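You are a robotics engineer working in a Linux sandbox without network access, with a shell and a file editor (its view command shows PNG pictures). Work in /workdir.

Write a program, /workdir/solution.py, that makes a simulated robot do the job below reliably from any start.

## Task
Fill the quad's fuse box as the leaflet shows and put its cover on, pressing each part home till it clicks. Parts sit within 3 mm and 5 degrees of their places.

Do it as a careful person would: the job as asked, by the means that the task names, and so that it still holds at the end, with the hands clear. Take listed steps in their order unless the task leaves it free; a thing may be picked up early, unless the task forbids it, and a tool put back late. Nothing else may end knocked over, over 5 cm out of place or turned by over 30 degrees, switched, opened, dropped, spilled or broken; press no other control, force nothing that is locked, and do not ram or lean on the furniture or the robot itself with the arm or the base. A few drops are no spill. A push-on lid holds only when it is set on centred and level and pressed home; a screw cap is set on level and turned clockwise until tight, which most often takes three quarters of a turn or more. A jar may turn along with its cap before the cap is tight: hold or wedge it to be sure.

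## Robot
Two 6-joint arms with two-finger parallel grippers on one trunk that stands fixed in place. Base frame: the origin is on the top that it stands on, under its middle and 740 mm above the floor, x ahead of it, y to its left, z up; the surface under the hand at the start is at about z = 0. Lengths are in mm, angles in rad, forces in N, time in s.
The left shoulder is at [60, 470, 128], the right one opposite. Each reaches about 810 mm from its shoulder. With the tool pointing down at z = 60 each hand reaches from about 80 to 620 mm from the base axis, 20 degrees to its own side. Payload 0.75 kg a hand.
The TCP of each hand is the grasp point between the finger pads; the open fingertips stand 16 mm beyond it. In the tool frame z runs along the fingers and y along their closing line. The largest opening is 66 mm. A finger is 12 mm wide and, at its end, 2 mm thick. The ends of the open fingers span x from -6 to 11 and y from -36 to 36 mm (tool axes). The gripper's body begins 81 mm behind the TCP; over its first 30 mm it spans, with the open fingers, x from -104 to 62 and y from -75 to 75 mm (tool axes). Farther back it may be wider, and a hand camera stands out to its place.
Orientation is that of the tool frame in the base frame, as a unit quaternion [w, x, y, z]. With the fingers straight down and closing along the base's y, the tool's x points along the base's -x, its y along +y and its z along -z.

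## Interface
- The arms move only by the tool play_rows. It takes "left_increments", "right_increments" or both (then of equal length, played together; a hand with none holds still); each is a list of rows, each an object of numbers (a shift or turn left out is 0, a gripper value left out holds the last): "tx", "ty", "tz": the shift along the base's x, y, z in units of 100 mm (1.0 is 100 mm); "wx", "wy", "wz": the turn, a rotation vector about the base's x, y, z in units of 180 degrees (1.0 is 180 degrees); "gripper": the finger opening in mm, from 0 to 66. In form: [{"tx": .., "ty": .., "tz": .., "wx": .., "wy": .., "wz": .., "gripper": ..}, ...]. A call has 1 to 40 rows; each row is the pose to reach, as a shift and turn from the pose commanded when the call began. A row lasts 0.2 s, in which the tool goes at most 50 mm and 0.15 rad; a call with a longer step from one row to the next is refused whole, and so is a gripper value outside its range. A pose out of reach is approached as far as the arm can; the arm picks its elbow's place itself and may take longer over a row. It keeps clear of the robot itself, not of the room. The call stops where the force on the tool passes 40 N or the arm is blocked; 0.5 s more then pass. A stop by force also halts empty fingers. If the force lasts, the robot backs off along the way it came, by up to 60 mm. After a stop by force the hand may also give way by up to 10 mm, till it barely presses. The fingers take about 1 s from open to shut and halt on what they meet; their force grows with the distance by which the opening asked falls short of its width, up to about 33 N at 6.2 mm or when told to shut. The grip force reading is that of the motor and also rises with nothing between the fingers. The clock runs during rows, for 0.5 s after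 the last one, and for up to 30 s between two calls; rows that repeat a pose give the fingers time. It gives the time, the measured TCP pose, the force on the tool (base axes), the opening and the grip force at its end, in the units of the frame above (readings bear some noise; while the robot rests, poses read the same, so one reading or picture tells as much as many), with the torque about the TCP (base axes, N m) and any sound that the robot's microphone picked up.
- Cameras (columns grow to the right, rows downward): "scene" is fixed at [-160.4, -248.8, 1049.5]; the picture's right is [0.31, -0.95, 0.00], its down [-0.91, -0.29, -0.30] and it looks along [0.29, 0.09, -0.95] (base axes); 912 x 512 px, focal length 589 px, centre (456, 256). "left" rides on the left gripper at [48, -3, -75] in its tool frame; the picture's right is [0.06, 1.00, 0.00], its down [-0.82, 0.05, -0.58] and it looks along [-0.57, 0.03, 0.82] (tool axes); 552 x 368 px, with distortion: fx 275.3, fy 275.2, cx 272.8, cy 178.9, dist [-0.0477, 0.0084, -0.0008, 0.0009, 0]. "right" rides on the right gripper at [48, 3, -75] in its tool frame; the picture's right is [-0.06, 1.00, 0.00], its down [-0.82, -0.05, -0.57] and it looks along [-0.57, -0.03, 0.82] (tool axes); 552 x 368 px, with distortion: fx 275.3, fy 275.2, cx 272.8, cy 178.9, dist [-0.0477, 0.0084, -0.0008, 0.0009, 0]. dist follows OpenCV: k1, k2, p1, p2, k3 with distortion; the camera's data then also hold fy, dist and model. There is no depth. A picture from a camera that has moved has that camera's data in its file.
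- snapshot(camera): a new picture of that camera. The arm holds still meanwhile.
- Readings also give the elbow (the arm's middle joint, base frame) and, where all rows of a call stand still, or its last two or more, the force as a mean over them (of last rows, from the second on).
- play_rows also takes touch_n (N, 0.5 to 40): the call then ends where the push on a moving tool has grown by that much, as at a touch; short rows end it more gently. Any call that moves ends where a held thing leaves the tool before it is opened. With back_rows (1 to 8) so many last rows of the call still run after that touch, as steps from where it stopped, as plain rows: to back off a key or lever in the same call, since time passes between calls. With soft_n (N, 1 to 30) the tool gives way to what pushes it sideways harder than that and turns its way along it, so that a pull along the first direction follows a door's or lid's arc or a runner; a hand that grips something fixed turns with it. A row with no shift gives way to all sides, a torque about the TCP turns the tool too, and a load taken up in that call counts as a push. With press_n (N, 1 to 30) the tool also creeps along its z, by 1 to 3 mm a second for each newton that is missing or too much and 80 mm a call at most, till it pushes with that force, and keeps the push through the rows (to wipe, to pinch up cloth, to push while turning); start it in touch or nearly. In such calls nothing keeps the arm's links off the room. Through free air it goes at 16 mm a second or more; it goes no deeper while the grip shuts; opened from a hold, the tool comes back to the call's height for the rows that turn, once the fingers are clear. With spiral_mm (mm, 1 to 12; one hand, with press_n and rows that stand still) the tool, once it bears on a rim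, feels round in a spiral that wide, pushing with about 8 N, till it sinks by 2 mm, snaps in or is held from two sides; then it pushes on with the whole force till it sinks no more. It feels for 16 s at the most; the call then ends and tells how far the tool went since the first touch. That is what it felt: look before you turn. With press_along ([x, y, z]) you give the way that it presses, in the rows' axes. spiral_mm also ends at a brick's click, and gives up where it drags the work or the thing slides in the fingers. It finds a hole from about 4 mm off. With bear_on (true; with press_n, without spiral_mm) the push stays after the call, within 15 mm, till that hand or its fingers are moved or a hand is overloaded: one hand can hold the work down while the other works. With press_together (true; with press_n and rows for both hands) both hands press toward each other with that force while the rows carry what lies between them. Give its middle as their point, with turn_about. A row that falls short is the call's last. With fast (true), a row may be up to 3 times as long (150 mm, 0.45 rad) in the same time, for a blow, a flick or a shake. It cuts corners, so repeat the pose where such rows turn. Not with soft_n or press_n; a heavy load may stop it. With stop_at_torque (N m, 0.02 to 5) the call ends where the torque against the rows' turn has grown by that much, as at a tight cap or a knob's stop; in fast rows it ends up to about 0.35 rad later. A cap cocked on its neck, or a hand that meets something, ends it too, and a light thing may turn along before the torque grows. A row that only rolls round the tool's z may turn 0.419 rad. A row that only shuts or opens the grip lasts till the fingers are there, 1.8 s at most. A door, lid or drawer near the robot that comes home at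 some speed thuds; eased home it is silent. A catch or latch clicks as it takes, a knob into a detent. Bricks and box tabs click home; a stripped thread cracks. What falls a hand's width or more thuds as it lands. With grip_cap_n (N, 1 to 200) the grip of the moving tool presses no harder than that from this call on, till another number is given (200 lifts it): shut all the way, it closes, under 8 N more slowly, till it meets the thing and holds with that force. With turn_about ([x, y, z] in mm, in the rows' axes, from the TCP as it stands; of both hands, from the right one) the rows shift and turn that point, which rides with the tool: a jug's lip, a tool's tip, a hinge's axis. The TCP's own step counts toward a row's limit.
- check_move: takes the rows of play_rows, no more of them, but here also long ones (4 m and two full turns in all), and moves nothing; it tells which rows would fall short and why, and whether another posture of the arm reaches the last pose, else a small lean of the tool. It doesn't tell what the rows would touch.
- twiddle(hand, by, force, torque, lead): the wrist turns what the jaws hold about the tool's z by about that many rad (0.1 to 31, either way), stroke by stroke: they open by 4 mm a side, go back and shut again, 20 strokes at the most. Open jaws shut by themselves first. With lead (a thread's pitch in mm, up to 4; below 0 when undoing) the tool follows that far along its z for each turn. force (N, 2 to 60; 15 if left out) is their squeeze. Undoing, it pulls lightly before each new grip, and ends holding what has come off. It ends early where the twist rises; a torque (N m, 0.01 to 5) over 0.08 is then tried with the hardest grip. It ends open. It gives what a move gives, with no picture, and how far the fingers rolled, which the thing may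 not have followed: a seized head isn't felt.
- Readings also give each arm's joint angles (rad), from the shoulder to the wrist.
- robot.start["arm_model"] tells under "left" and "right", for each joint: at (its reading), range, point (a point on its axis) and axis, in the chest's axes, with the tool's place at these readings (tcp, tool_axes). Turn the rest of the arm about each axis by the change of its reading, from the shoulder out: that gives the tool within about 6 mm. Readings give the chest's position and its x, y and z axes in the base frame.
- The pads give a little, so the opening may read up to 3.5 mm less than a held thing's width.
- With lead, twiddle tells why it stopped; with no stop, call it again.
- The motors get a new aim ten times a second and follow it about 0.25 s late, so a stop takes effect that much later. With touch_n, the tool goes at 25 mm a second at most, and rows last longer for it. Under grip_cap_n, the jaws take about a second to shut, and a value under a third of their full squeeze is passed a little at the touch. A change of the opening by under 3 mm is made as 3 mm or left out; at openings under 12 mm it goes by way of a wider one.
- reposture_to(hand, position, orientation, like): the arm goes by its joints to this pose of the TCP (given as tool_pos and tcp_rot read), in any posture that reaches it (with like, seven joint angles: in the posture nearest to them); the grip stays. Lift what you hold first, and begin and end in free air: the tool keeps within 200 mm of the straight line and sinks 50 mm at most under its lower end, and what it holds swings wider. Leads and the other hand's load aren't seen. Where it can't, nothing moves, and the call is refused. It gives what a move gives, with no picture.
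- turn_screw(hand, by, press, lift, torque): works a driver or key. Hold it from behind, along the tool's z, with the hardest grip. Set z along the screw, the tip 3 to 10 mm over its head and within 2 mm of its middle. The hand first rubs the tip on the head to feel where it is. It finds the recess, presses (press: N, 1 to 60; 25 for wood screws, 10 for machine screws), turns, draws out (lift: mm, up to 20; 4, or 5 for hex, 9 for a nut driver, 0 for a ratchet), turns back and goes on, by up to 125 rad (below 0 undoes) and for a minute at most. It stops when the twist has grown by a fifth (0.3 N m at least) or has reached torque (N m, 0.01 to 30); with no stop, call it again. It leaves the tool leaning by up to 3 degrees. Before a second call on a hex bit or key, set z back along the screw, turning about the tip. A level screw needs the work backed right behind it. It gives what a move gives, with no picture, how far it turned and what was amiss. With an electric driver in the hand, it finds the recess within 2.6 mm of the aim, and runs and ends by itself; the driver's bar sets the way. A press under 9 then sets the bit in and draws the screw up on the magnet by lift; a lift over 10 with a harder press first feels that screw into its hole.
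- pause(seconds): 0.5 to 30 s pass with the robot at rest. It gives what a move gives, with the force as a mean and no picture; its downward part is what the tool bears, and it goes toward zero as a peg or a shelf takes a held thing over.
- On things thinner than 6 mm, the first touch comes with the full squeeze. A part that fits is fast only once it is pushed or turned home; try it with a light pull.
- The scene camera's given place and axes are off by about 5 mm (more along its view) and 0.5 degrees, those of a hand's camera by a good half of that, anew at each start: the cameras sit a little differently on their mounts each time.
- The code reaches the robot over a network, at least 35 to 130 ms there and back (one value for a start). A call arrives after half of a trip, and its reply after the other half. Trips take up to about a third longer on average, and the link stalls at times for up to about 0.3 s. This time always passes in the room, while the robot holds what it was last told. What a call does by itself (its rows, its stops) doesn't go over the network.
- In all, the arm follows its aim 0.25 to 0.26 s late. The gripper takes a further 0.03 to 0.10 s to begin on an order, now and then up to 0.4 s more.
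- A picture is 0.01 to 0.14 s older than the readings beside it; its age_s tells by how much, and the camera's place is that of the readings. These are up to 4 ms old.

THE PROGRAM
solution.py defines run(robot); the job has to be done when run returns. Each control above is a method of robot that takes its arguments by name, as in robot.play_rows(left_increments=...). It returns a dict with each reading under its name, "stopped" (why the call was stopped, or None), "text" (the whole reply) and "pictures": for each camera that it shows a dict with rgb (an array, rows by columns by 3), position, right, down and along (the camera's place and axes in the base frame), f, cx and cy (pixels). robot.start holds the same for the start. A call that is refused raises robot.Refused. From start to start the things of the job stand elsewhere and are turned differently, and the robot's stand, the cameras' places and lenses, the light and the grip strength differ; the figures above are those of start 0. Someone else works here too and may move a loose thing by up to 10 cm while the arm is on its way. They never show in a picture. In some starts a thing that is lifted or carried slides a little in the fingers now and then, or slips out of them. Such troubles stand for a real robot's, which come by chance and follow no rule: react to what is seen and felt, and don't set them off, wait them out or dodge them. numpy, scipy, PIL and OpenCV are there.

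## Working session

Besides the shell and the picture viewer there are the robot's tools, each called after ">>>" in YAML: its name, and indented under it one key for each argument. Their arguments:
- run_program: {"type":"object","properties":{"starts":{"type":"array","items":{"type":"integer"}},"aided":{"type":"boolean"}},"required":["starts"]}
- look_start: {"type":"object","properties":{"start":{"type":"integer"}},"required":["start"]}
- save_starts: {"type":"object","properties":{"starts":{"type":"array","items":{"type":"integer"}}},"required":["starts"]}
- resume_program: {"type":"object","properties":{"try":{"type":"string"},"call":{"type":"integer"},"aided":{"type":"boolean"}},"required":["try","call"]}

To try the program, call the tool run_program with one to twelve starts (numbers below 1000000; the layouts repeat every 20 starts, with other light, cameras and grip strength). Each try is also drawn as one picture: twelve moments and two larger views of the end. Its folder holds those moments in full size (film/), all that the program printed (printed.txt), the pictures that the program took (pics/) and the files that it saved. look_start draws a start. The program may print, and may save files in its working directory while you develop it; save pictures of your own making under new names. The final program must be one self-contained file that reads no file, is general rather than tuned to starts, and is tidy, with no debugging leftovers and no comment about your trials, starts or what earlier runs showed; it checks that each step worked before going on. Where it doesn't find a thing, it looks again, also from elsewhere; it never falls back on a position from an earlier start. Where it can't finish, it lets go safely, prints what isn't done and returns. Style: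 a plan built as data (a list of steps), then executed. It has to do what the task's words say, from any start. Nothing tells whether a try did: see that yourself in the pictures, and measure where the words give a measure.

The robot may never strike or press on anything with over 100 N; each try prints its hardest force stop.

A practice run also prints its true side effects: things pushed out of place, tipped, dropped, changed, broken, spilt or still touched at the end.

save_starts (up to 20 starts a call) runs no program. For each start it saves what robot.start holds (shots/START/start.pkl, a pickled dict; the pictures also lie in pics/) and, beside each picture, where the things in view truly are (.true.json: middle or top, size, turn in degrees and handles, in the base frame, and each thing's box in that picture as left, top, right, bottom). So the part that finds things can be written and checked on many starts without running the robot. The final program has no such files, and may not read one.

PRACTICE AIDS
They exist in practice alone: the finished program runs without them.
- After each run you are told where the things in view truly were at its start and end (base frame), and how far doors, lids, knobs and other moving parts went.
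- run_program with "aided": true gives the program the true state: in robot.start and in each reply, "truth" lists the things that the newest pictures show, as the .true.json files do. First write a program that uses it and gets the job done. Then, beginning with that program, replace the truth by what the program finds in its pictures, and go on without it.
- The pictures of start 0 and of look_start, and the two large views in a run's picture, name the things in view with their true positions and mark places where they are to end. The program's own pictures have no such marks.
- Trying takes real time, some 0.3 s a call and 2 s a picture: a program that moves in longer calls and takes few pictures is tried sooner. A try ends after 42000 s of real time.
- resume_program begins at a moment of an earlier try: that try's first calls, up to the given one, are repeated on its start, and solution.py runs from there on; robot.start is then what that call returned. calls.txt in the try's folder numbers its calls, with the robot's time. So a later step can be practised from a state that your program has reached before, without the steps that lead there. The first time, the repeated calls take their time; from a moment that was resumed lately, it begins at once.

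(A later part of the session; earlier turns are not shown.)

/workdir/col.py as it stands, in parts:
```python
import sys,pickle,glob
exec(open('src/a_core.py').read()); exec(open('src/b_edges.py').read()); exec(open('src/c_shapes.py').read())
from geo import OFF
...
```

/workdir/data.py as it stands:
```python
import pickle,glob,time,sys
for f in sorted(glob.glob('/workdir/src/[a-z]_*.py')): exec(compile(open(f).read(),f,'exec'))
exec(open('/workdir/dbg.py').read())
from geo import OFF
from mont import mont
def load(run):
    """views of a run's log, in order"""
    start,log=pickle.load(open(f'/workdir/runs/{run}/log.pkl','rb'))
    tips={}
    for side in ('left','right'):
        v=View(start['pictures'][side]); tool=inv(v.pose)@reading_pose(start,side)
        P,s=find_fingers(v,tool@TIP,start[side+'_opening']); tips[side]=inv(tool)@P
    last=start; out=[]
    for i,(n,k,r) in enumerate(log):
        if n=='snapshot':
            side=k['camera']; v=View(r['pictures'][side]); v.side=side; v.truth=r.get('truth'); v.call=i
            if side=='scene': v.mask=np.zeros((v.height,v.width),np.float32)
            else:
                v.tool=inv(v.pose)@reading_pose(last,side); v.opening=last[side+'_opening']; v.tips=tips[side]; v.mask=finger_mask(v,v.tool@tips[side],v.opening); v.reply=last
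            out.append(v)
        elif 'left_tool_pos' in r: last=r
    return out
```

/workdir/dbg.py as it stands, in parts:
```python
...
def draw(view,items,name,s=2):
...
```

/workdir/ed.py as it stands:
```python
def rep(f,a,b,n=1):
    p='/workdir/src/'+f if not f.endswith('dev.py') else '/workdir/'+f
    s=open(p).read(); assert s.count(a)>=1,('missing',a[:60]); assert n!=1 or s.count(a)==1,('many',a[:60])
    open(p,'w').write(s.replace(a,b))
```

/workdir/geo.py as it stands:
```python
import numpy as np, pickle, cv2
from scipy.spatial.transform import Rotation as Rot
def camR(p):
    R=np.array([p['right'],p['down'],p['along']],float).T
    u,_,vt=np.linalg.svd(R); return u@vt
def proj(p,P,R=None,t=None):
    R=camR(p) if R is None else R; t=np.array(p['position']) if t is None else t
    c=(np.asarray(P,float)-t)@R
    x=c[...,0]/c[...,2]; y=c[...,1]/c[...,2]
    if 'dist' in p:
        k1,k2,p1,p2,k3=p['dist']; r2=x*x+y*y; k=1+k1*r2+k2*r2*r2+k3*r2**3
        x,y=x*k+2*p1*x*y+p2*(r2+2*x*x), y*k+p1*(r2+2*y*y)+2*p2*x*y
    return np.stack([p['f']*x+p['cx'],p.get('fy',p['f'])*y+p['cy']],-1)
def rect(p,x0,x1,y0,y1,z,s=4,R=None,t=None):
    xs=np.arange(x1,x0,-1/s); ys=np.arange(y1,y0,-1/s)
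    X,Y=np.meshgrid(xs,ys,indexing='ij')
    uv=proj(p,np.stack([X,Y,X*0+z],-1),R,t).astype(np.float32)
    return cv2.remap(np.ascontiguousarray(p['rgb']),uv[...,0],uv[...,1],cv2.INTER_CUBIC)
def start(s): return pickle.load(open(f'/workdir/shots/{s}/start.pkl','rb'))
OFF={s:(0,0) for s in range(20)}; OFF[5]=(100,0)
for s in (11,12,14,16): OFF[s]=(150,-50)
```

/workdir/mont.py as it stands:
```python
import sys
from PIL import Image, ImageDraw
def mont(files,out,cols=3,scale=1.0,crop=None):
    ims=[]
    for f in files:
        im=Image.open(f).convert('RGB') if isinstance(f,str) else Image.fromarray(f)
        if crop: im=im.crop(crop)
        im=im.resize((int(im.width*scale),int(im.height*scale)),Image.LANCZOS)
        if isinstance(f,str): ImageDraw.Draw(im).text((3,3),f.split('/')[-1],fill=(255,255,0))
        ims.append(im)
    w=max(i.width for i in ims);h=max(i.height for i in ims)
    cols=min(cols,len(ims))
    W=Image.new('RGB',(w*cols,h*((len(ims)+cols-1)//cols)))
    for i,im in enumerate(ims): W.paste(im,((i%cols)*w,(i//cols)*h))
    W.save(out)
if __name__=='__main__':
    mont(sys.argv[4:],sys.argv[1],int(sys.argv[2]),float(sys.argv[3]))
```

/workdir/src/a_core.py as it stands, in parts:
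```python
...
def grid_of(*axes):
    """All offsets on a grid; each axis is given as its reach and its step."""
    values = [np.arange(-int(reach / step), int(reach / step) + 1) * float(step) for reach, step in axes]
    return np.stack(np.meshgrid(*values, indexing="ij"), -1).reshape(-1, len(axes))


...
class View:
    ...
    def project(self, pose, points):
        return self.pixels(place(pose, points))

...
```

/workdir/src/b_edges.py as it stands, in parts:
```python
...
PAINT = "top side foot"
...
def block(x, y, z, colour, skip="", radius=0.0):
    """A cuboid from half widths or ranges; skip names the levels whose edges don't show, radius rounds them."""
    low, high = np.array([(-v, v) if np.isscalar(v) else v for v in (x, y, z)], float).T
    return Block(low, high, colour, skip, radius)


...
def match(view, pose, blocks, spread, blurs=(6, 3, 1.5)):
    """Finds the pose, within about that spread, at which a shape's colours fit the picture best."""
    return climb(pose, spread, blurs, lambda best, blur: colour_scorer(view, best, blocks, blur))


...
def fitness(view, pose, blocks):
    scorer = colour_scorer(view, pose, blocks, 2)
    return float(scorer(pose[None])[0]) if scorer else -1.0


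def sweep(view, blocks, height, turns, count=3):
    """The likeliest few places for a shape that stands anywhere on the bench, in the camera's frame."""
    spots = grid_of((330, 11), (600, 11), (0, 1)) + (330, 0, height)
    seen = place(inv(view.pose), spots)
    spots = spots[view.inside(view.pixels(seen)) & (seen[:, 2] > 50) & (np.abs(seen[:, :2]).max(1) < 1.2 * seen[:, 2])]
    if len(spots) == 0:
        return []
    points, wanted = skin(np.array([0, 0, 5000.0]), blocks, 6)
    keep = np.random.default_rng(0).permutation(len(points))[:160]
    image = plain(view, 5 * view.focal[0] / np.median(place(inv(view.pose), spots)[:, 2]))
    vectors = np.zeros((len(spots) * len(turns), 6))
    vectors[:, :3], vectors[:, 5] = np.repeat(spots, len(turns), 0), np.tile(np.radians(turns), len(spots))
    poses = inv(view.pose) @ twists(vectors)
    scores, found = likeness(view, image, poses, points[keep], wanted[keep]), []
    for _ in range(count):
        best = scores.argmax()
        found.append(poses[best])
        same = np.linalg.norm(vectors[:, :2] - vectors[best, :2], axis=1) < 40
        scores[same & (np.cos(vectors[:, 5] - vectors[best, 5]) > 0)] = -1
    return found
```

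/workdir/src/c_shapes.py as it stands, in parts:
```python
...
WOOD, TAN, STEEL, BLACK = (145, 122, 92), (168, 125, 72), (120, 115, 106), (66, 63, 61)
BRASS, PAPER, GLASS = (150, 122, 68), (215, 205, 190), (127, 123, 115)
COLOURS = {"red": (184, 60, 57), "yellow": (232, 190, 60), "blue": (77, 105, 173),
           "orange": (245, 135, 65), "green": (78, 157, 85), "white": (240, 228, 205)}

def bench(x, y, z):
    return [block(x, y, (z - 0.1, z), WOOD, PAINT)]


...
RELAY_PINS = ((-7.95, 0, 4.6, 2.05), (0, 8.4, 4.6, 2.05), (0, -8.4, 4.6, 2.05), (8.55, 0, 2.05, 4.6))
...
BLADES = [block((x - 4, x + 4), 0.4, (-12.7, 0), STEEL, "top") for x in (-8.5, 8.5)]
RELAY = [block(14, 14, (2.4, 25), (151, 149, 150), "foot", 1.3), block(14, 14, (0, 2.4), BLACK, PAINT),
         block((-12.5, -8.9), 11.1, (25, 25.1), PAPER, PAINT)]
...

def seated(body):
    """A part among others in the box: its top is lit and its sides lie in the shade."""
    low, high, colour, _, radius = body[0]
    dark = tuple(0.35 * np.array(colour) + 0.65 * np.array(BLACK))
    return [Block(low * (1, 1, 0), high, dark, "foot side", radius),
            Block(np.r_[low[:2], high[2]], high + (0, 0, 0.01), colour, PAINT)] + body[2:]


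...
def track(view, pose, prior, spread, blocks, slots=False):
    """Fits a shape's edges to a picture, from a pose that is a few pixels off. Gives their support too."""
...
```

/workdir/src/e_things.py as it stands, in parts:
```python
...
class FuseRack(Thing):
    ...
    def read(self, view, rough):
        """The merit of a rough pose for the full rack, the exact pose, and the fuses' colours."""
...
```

View /workdir/v/a.png

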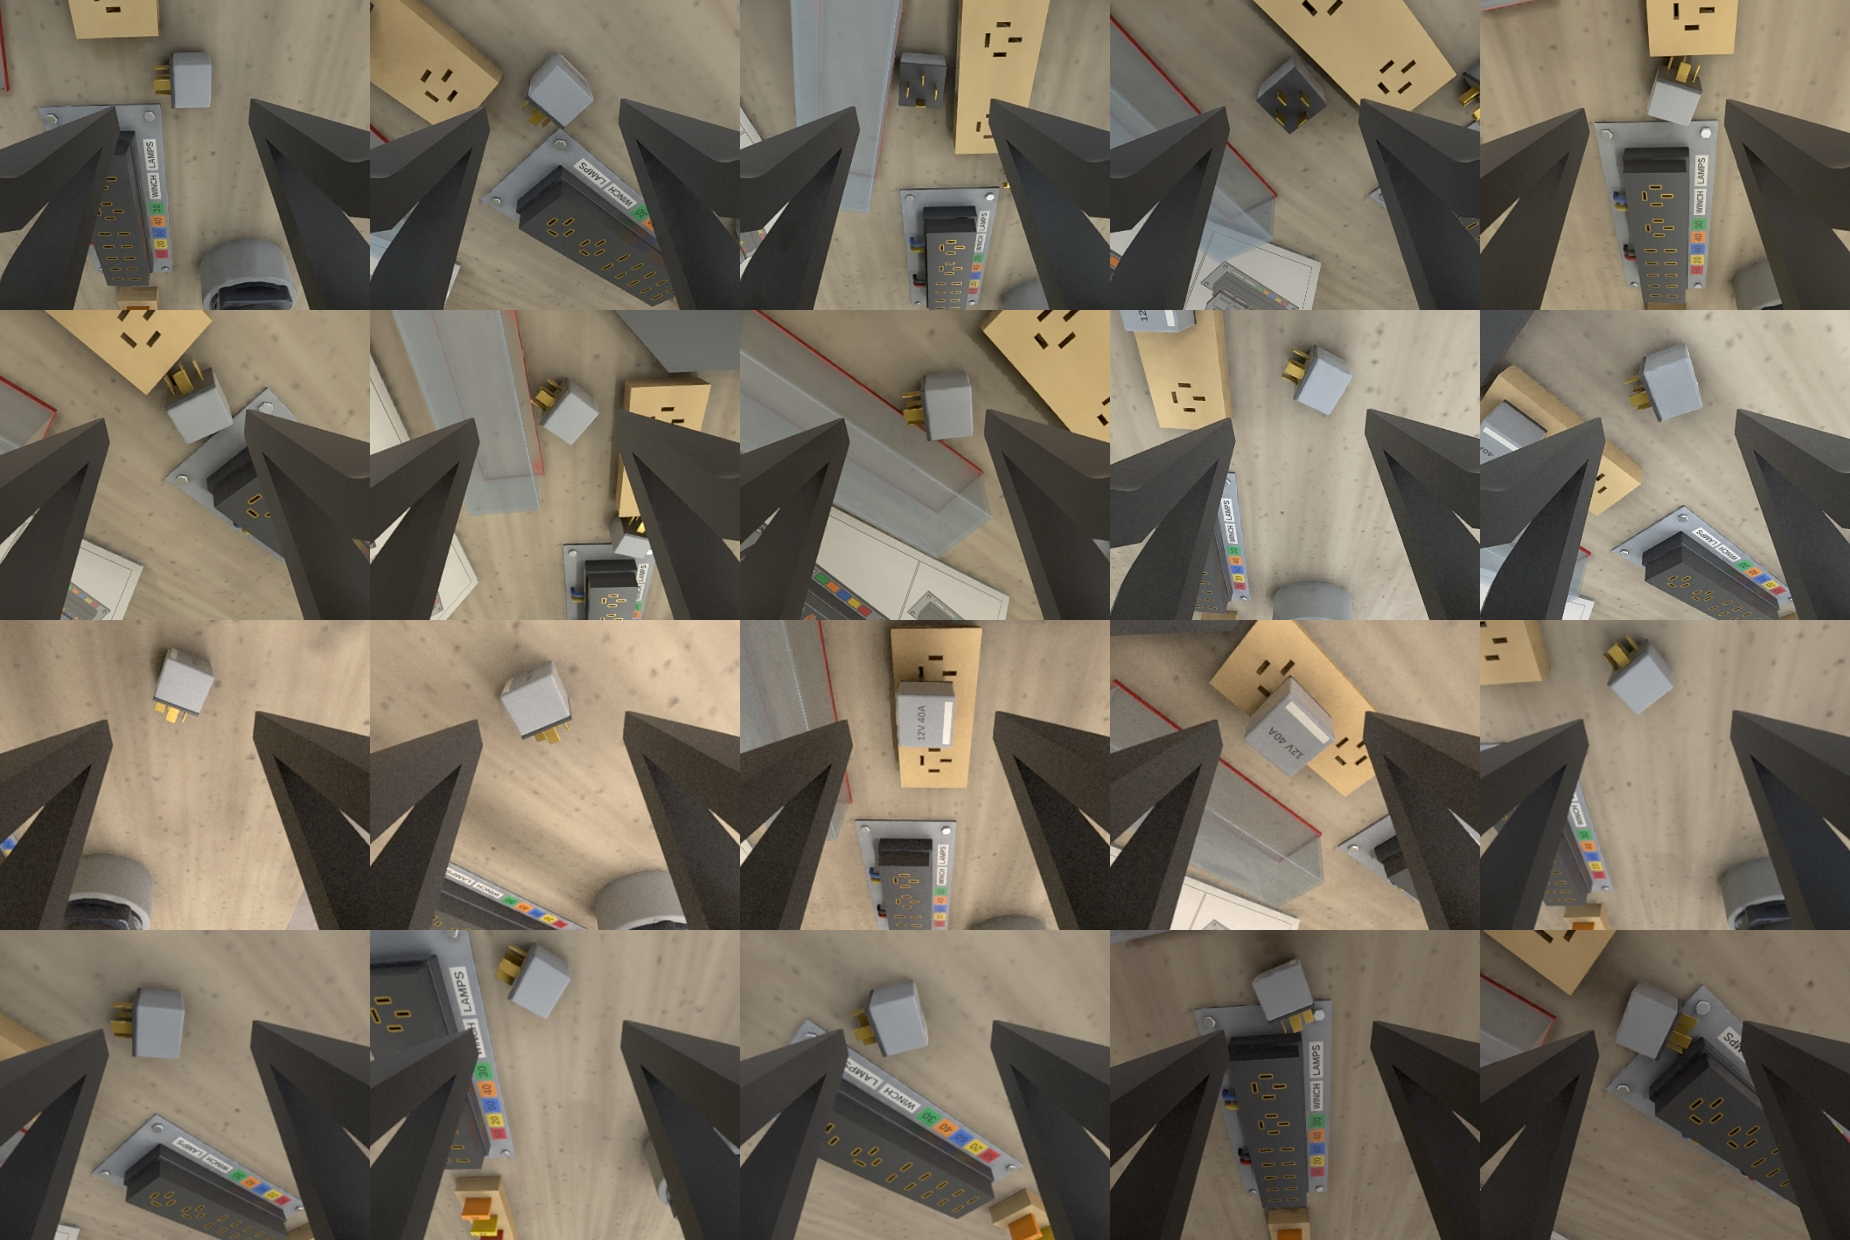

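View /workdir/v/b.png

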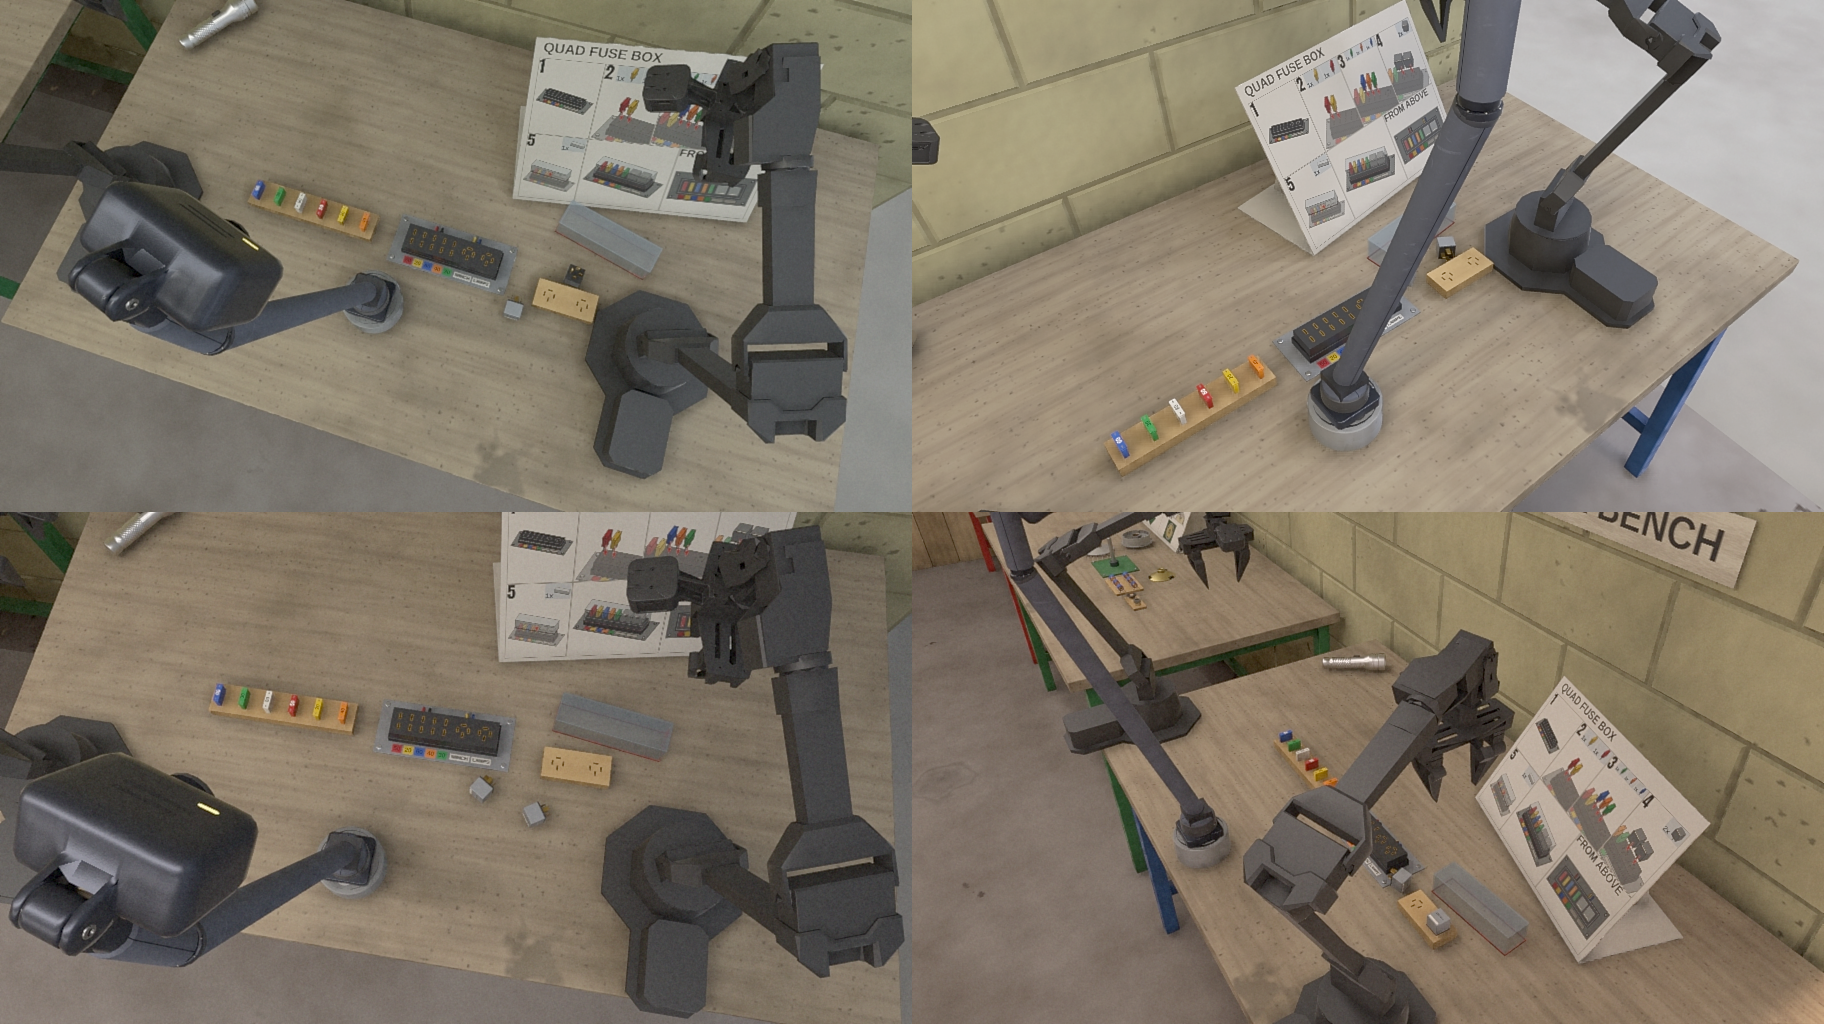

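```bash
cd /workdir; python - <<'E'
from ed import rep
rep('c_shapes.py','''BRASS, PAPER, GLASS = (150, 122, 68), (215, 205, 190), (127, 123, 115)
''','''BRASS, PAPER, GLASS = (150, 122, 68), (215, 205, 190), (127, 123, 115)
GREY, GOLD = (151, 149, 150), (135, 102, 40)
''')
rep('c_shapes.py','(151, 149, 150), "foot", 1.3)','GREY, "foot", 1.3)')
rep('c_shapes.py','''

def seated(body):''','''# The ways in which a dropped relay rests, in a frame that lies a pin's length over the bench.
ON_PINS = RELAY + bench(27, 27, -11)
ON_HEAD = ([block(14, 14, (-11, 11.6), GREY, "top", 1.3), block(14, 14, (11.6, 14), BLACK, "foot side")] + bench(27, 27, -11)
           + [block((x - 1.5, x + 1.5), (y - 1.5, y + 1.5), (14, 25), GOLD, PAINT) for x, y, _, _ in RELAY_PINS])
ON_SIDE = ([block(14, (-10.1, 12.5), (-11, 17), GREY, "", 1.3), block(13.5, (-12.5, -10.1), (-10.5, 16.5), BLACK, PAINT),
            block(10, (-23.5, -12.5), (-3, 9), GOLD, PAINT)] + bench(27, (-33, 25), -11))


def seated(body):''')
rep('b_edges.py','grid_of((330, 11), (600, 11), (0, 1)) + (330, 0, height)','grid_of((407, 11), (600, 11), (0, 1)) + (253, 0, height)')
E
cat > s1.py <<'E'
exec(open('data.py').read())
def spot(view,count=4):
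    out=[]
    for name,blocks,turns in (('S',ON_SIDE,range(0,360,20)),('H',ON_HEAD,range(0,90,18)),('P',ON_PINS,range(0,90,18))):
        for pose in sweep(view,blocks,11,turns,count):
            rough,sc=match(view,pose,blocks,(6,6,8,0.06,0.06,0.15),(4,2))
            pose,share=track(view,rough,rough,(4,4,6,0.06,0.06,0.1),blocks)
            out.append((name,blocks,pose,share,fitness(view,pose,blocks),sc))
    return out
if __name__=='__main__':
  res=[]
  for r in sorted(glob.glob('runs/029_*')):
    vs=load(r[5:]); on=False
    for v in vs:
        if v.side=='scene' and v.call>20: on=True
        if v.side=='scene' or not on or not (abs(v.opening-50)<1.5 or v.pose[2,3]>200 and v.opening>60 and v.pose[2,3]<300): continue
        t0=time.time(); c=spot(v); tr=[t for t in v.truth if 'relay' in t['name']]
        res.append((r,v.call,v.pose,tr,c))
        s=''
        for name,blocks,pose,share,like,sc in sorted(c,key=lambda o:-o[3]-o[4])[:4]:
            W=v.pose@pose; d=[np.linalg.norm(W[:2,3]-t['centre'][:2]) for t in tr]; 
            lab='--' if not d or min(d)>45 else {0:'P',90:'S',180:'H'}[int(round(tr[np.argmin(d)]['tilt']/90)*90)]
            s+=f' | {name}/{lab} {share:.2f} {like:.2f}'
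        print(r[-4:],v.call,int(v.pose[2,3]),f'{time.time()-t0:.0f}s',s,flush=True)
  pickle.dump(res,open('v/s1.pkl','wb'))
E
python s1.py
```

```text
1020 28 275 3s  | S/S 0.89 0.84 | S/-- 0.62 0.74 | H/-- 0.69 0.65 | P/S 0.61 0.58
1020 31 224 3s  | S/S 0.86 0.79 | H/-- 0.62 0.47 | P/-- 0.76 0.29 | P/-- 0.47 0.56
1020 35 185 3s  | S/S 1.00 0.85 | S/-- 0.63 0.66 | P/S 0.53 0.70 | P/-- 0.29 0.60
1020 39 160 3s  | S/S 0.93 0.83 | P/S 0.68 0.83 | S/S 1.00 0.48 | P/P 0.47 0.77
1020 59 209 3s  | S/-- 0.43 0.75 | P/-- 0.50 0.62 | S/-- 0.45 0.67 | P/-- 0.34 0.76
1020 81 275 3s  | S/S 0.87 0.84 | P/S 0.84 0.59 | S/-- 0.48 0.72 | S/-- 0.57 0.45
1020 84 226 3s  | S/S 0.73 0.80 | H/-- 0.62 0.46 | P/-- 0.62 0.27 | H/-- 0.44 0.40
1020 88 185 3s  | P/-- 0.85 0.60 | H/-- 0.90 0.39 | H/-- 0.74 0.45 | P/-- 0.58 0.59
1020 92 160 3s  | H/H 0.85 0.73 | P/-- 0.47 0.68 | P/-- 0.43 0.72 | P/-- 0.37 0.67
1021 28 274 3s  | S/S 1.00 0.75 | S/-- 0.63 0.70 | P/-- 0.67 0.60 | H/-- 0.60 0.47
1021 31 225 3s  | S/-- 0.68 0.76 | H/-- 0.70 0.48 | H/-- 0.64 0.38 | P/-- 0.67 0.27
1021 35 184 3s  | S/-- 0.81 0.91 | S/-- 0.73 0.78 | H/-- 0.76 0.40 | P/-- 0.26 0.70
1021 39 160 3s  | S/S 1.00 0.81 | P/-- 0.31 0.72 | S/-- 0.60 0.34 | S/-- 0.60 0.34
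1021 59 210 3s  | S/-- 0.47 0.77 | S/-- 0.48 0.68 | P/-- 0.32 0.78 | S/-- 0.60 0.43
1021 82 274 3s  | S/S 0.96 0.74 | S/-- 0.71 0.74 | P/-- 0.56 0.62 | H/-- 0.56 0.53
1021 85 225 3s  | S/-- 0.58 0.74 | P/-- 0.53 0.60 | P/-- 0.34 0.72 | H/-- 0.77 0.27
1021 89 185 3s  | S/S 0.97 0.85 | S/S 0.97 0.71 | H/-- 0.52 0.47 | P/-- 0.49 0.46
1021 93 160 3s  | S/S 1.00 0.88 | S/-- 0.80 0.56 | S/-- 0.62 0.44 | P/-- 0.37 0.65
1022 32 275 4s  | P/-- 0.47 0.74 | H/-- 0.69 0.46 | S/-- 0.37 0.64 | P/-- 0.42 0.59
1022 35 224 3s  | S/-- 0.60 0.40 | P/-- 0.84 0.15 | H/-- 0.65 0.30 | P/-- 0.67 0.16
1022 39 183 3s  | S/S 1.00 0.88 | S/P 0.86 0.68 | S/-- 0.70 0.81 | H/-- 0.65 0.65
1022 43 160 3s  | S/S 1.00 0.87 | P/P 0.95 0.76 | H/-- 0.80 0.66 | P/-- 0.62 0.59
1022 60 209 3s  | S/-- 0.58 0.74 | S/-- 0.58 0.73 | P/-- 0.45 0.79 | P/-- 0.44 0.57
1022 86 276 4s  | S/-- 0.68 0.72 | P/-- 0.53 0.75 | H/-- 0.82 0.37 | H/-- 0.80 0.37
1022 89 224 3s  | H/-- 0.79 0.56 | H/-- 0.78 0.50 | P/-- 0.94 0.01 | S/-- 0.42 0.44
1023 37 275 4s  | S/-- 0.76 0.75 | H/-- 0.82 0.37 | P/-- 0.47 0.70 | H/-- 0.57 0.50
1023 40 225 3s  | P/-- 0.63 0.69 | H/-- 0.70 0.56 | H/-- 0.66 0.51 | H/-- 0.52 0.64
1023 44 185 3s  | P/S 0.76 0.79 | S/S 0.63 0.62 | H/-- 0.59 0.60 | S/-- 0.63 0.55
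1023 48 162 3s  | P/S 0.84 0.80 | S/S 0.80 0.81 | S/S 1.00 0.59 | P/-- 0.84 0.38
1023 68 210 3s  | S/-- 0.70 0.79 | S/-- 0.67 0.72 | H/-- 0.68 0.46 | P/-- 0.42 0.72
1023 91 274 3s  | S/-- 0.71 0.72 | H/-- 0.71 0.66 | P/-- 0.37 0.74 | P/-- 0.74 0.32
1023 94 225 3s  | P/-- 0.42 0.71 | H/-- 0.59 0.50 | H/-- 0.60 0.44 | H/-- 0.63 0.39
1023 98 185 3s  | P/-- 0.78 0.61 | P/-- 0.58 0.67 | H/-- 0.71 0.44 | H/-- 0.59 0.48
1023 102 160 3s  | H/-- 0.73 0.59 | P/-- 0.62 0.67 | H/-- 0.65 0.57 | P/-- 0.63 0.55
1024 33 275 3s  | H/-- 0.96 0.85 | S/-- 0.59 0.73 | P/-- 0.42 0.68 | H/-- 0.64 0.45
1024 36 224 3s  | H/-- 0.78 0.76 | S/-- 0.68 0.81 | P/-- 0.59 0.62 | H/-- 0.68 0.46
1024 56 208 3s  | S/-- 0.67 0.75 | S/-- 0.75 0.63 | S/-- 0.57 0.46 | P/-- 0.32 0.70
1024 78 275 3s  | H/-- 0.93 0.85 | H/-- 0.77 0.66 | S/-- 0.62 0.70 | S/-- 0.50 0.49
1024 81 225 3s  | H/-- 0.93 0.80 | S/-- 0.79 0.81 | H/-- 0.53 0.46 | P/-- 0.29 0.67
1025 29 274 4s  | P/-- 1.00 0.54 | P/S 0.76 0.60 | P/-- 0.79 0.50 | S/-- 0.85 0.32
1025 32 224 3s  | H/-- 0.68 0.55 | P/-- 0.32 0.72 | S/-- 0.52 0.43 | S/-- 0.61 0.33
1025 36 184 3s  | S/S 1.00 0.85 | P/-- 0.75 0.70 | H/-- 0.68 0.71 | H/-- 0.73 0.29
1025 40 160 3s  | S/S 0.93 0.87 | P/-- 0.69 0.66 | S/-- 0.54 0.74 | S/-- 0.79 0.31
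1025 67 275 3s  | S/S 0.67 0.81 | P/-- 0.81 0.58 | P/-- 0.78 0.57 | S/-- 1.00 0.28
1025 70 225 3s  | H/-- 0.83 0.30 | P/-- 0.32 0.66 | P/-- 0.70 0.23 | H/-- 0.46 0.37
1025 74 184 3s  | S/S 1.00 0.87 | P/-- 1.00 0.59 | P/S 0.61 0.65 | H/-- 0.54 0.68
1025 78 159 3s  | S/S 0.97 0.87 | P/S 0.71 0.85 | S/-- 0.41 0.61 | P/-- 0.62 0.39
1031 36 275 3s  | S/S 1.00 0.61 | P/S 0.78 0.78 | H/-- 0.81 0.73 | H/-- 0.79 0.61
1031 39 224 3s  | P/S 0.61 0.78 | S/-- 0.48 0.67 | H/S 0.57 0.45 | H/-- 0.45 0.45
1031 43 184 3s  | S/S 1.00 0.69 | S/-- 0.74 0.79 | S/-- 0.45 0.77 | S/-- 0.62 0.40
1031 47 159 3s  | S/S 0.80 0.71 | P/-- 0.32 0.65 | P/-- 0.26 0.70 | P/-- 0.32 0.61
1031 73 274 3s  | S/S 1.00 0.63 | H/-- 0.80 0.81 | P/S 0.78 0.77 | S/-- 0.55 0.74
1031 76 225 3s  | P/S 0.61 0.80 | S/-- 0.50 0.69 | H/S 0.51 0.49 | H/-- 0.51 0.40
1032 33 274 3s  | S/-- 0.76 0.75 | H/H 0.68 0.56 | P/-- 0.93 0.25 | P/-- 0.85 0.26
1032 36 226 3s  | H/H 0.98 0.81 | H/-- 0.63 0.62 | P/-- 0.54 0.69 | S/-- 0.69 0.39
1032 40 186 3s  | P/P 1.00 0.67 | H/H 0.95 0.70 | H/-- 0.68 0.57 | P/-- 0.38 0.65
1032 44 161 3s  | H/H 0.84 0.76 | P/-- 0.48 0.73 | P/-- 0.34 0.71 | H/-- 0.43 0.57
1032 70 276 3s  | S/-- 0.74 0.75 | P/-- 0.93 0.27 | P/-- 0.96 0.21 | S/-- 0.81 0.33
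1032 73 224 3s  | H/H 1.00 0.82 | P/-- 0.78 0.72 | S/-- 0.75 0.38 | P/-- 0.26 0.72
1032 77 188 3s  | P/-- 0.73 0.71 | P/-- 0.71 0.63 | H/H 0.61 0.65 | P/-- 0.50 0.65
1032 81 161 3s  | H/H 0.69 0.65 | P/-- 0.63 0.61 | P/-- 0.55 0.63 | P/-- 0.39 0.65
```

```bash
cd /workdir; cat > s2.py <<'E'
exec(open('data.py').read())
res=pickle.load(open('v/s1.pkl','rb')); cache={}
def crop(v,pose,blocks,txt,s=3,h=45):
    im=draw(v,[(pose,blocks)],None,s); c=(v.project(pose,(0,0,0))*s).astype(int)
    im=cv2.copyMakeBorder(im,h*s,h*s,h*s,h*s,0); c=np.clip(c,0,(v.width*s,v.height*s)); im=im[c[1]:c[1]+2*h*s,c[0]:c[0]+2*h*s].copy()
    cv2.putText(im,txt,(2,12),0,.45,(255,255,0),1); return im
ims=[]
want=[(a.split(':')[0],int(a.split(':')[1]),int((a+':0').split(':')[2])) for a in sys.argv[1:]]
for a,b,k in want:
  for r,call,vp,tr,c in res:
    if r[-4:]==a and call==b:
        if r not in cache: cache={r:load(r[5:])}
        v=[x for x in cache[r] if x.call==call][0]
        name,blocks,pose,share,like,sc=sorted(c,key=lambda o:-o[3]-o[4])[k]
        ims.append(crop(v,pose,blocks,f'{a}:{b} {name} {share:.2f} {like:.2f}'))
mont(ims,'v/a.png',6,1)
E
python s2.py 1020:35 1020:39 1020:88 1020:92 1021:31 1021:35 1021:35:1 1022:39:2 1023:37 1023:44 1023:48:1 1023:68 1023:98 1023:102 1025:29 1025:29:1 1031:36 1031:36:2 1031:43 1032:33 1032:40:1 1032:77:2 1032:81 1024:33
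```

```text
(no output)
```

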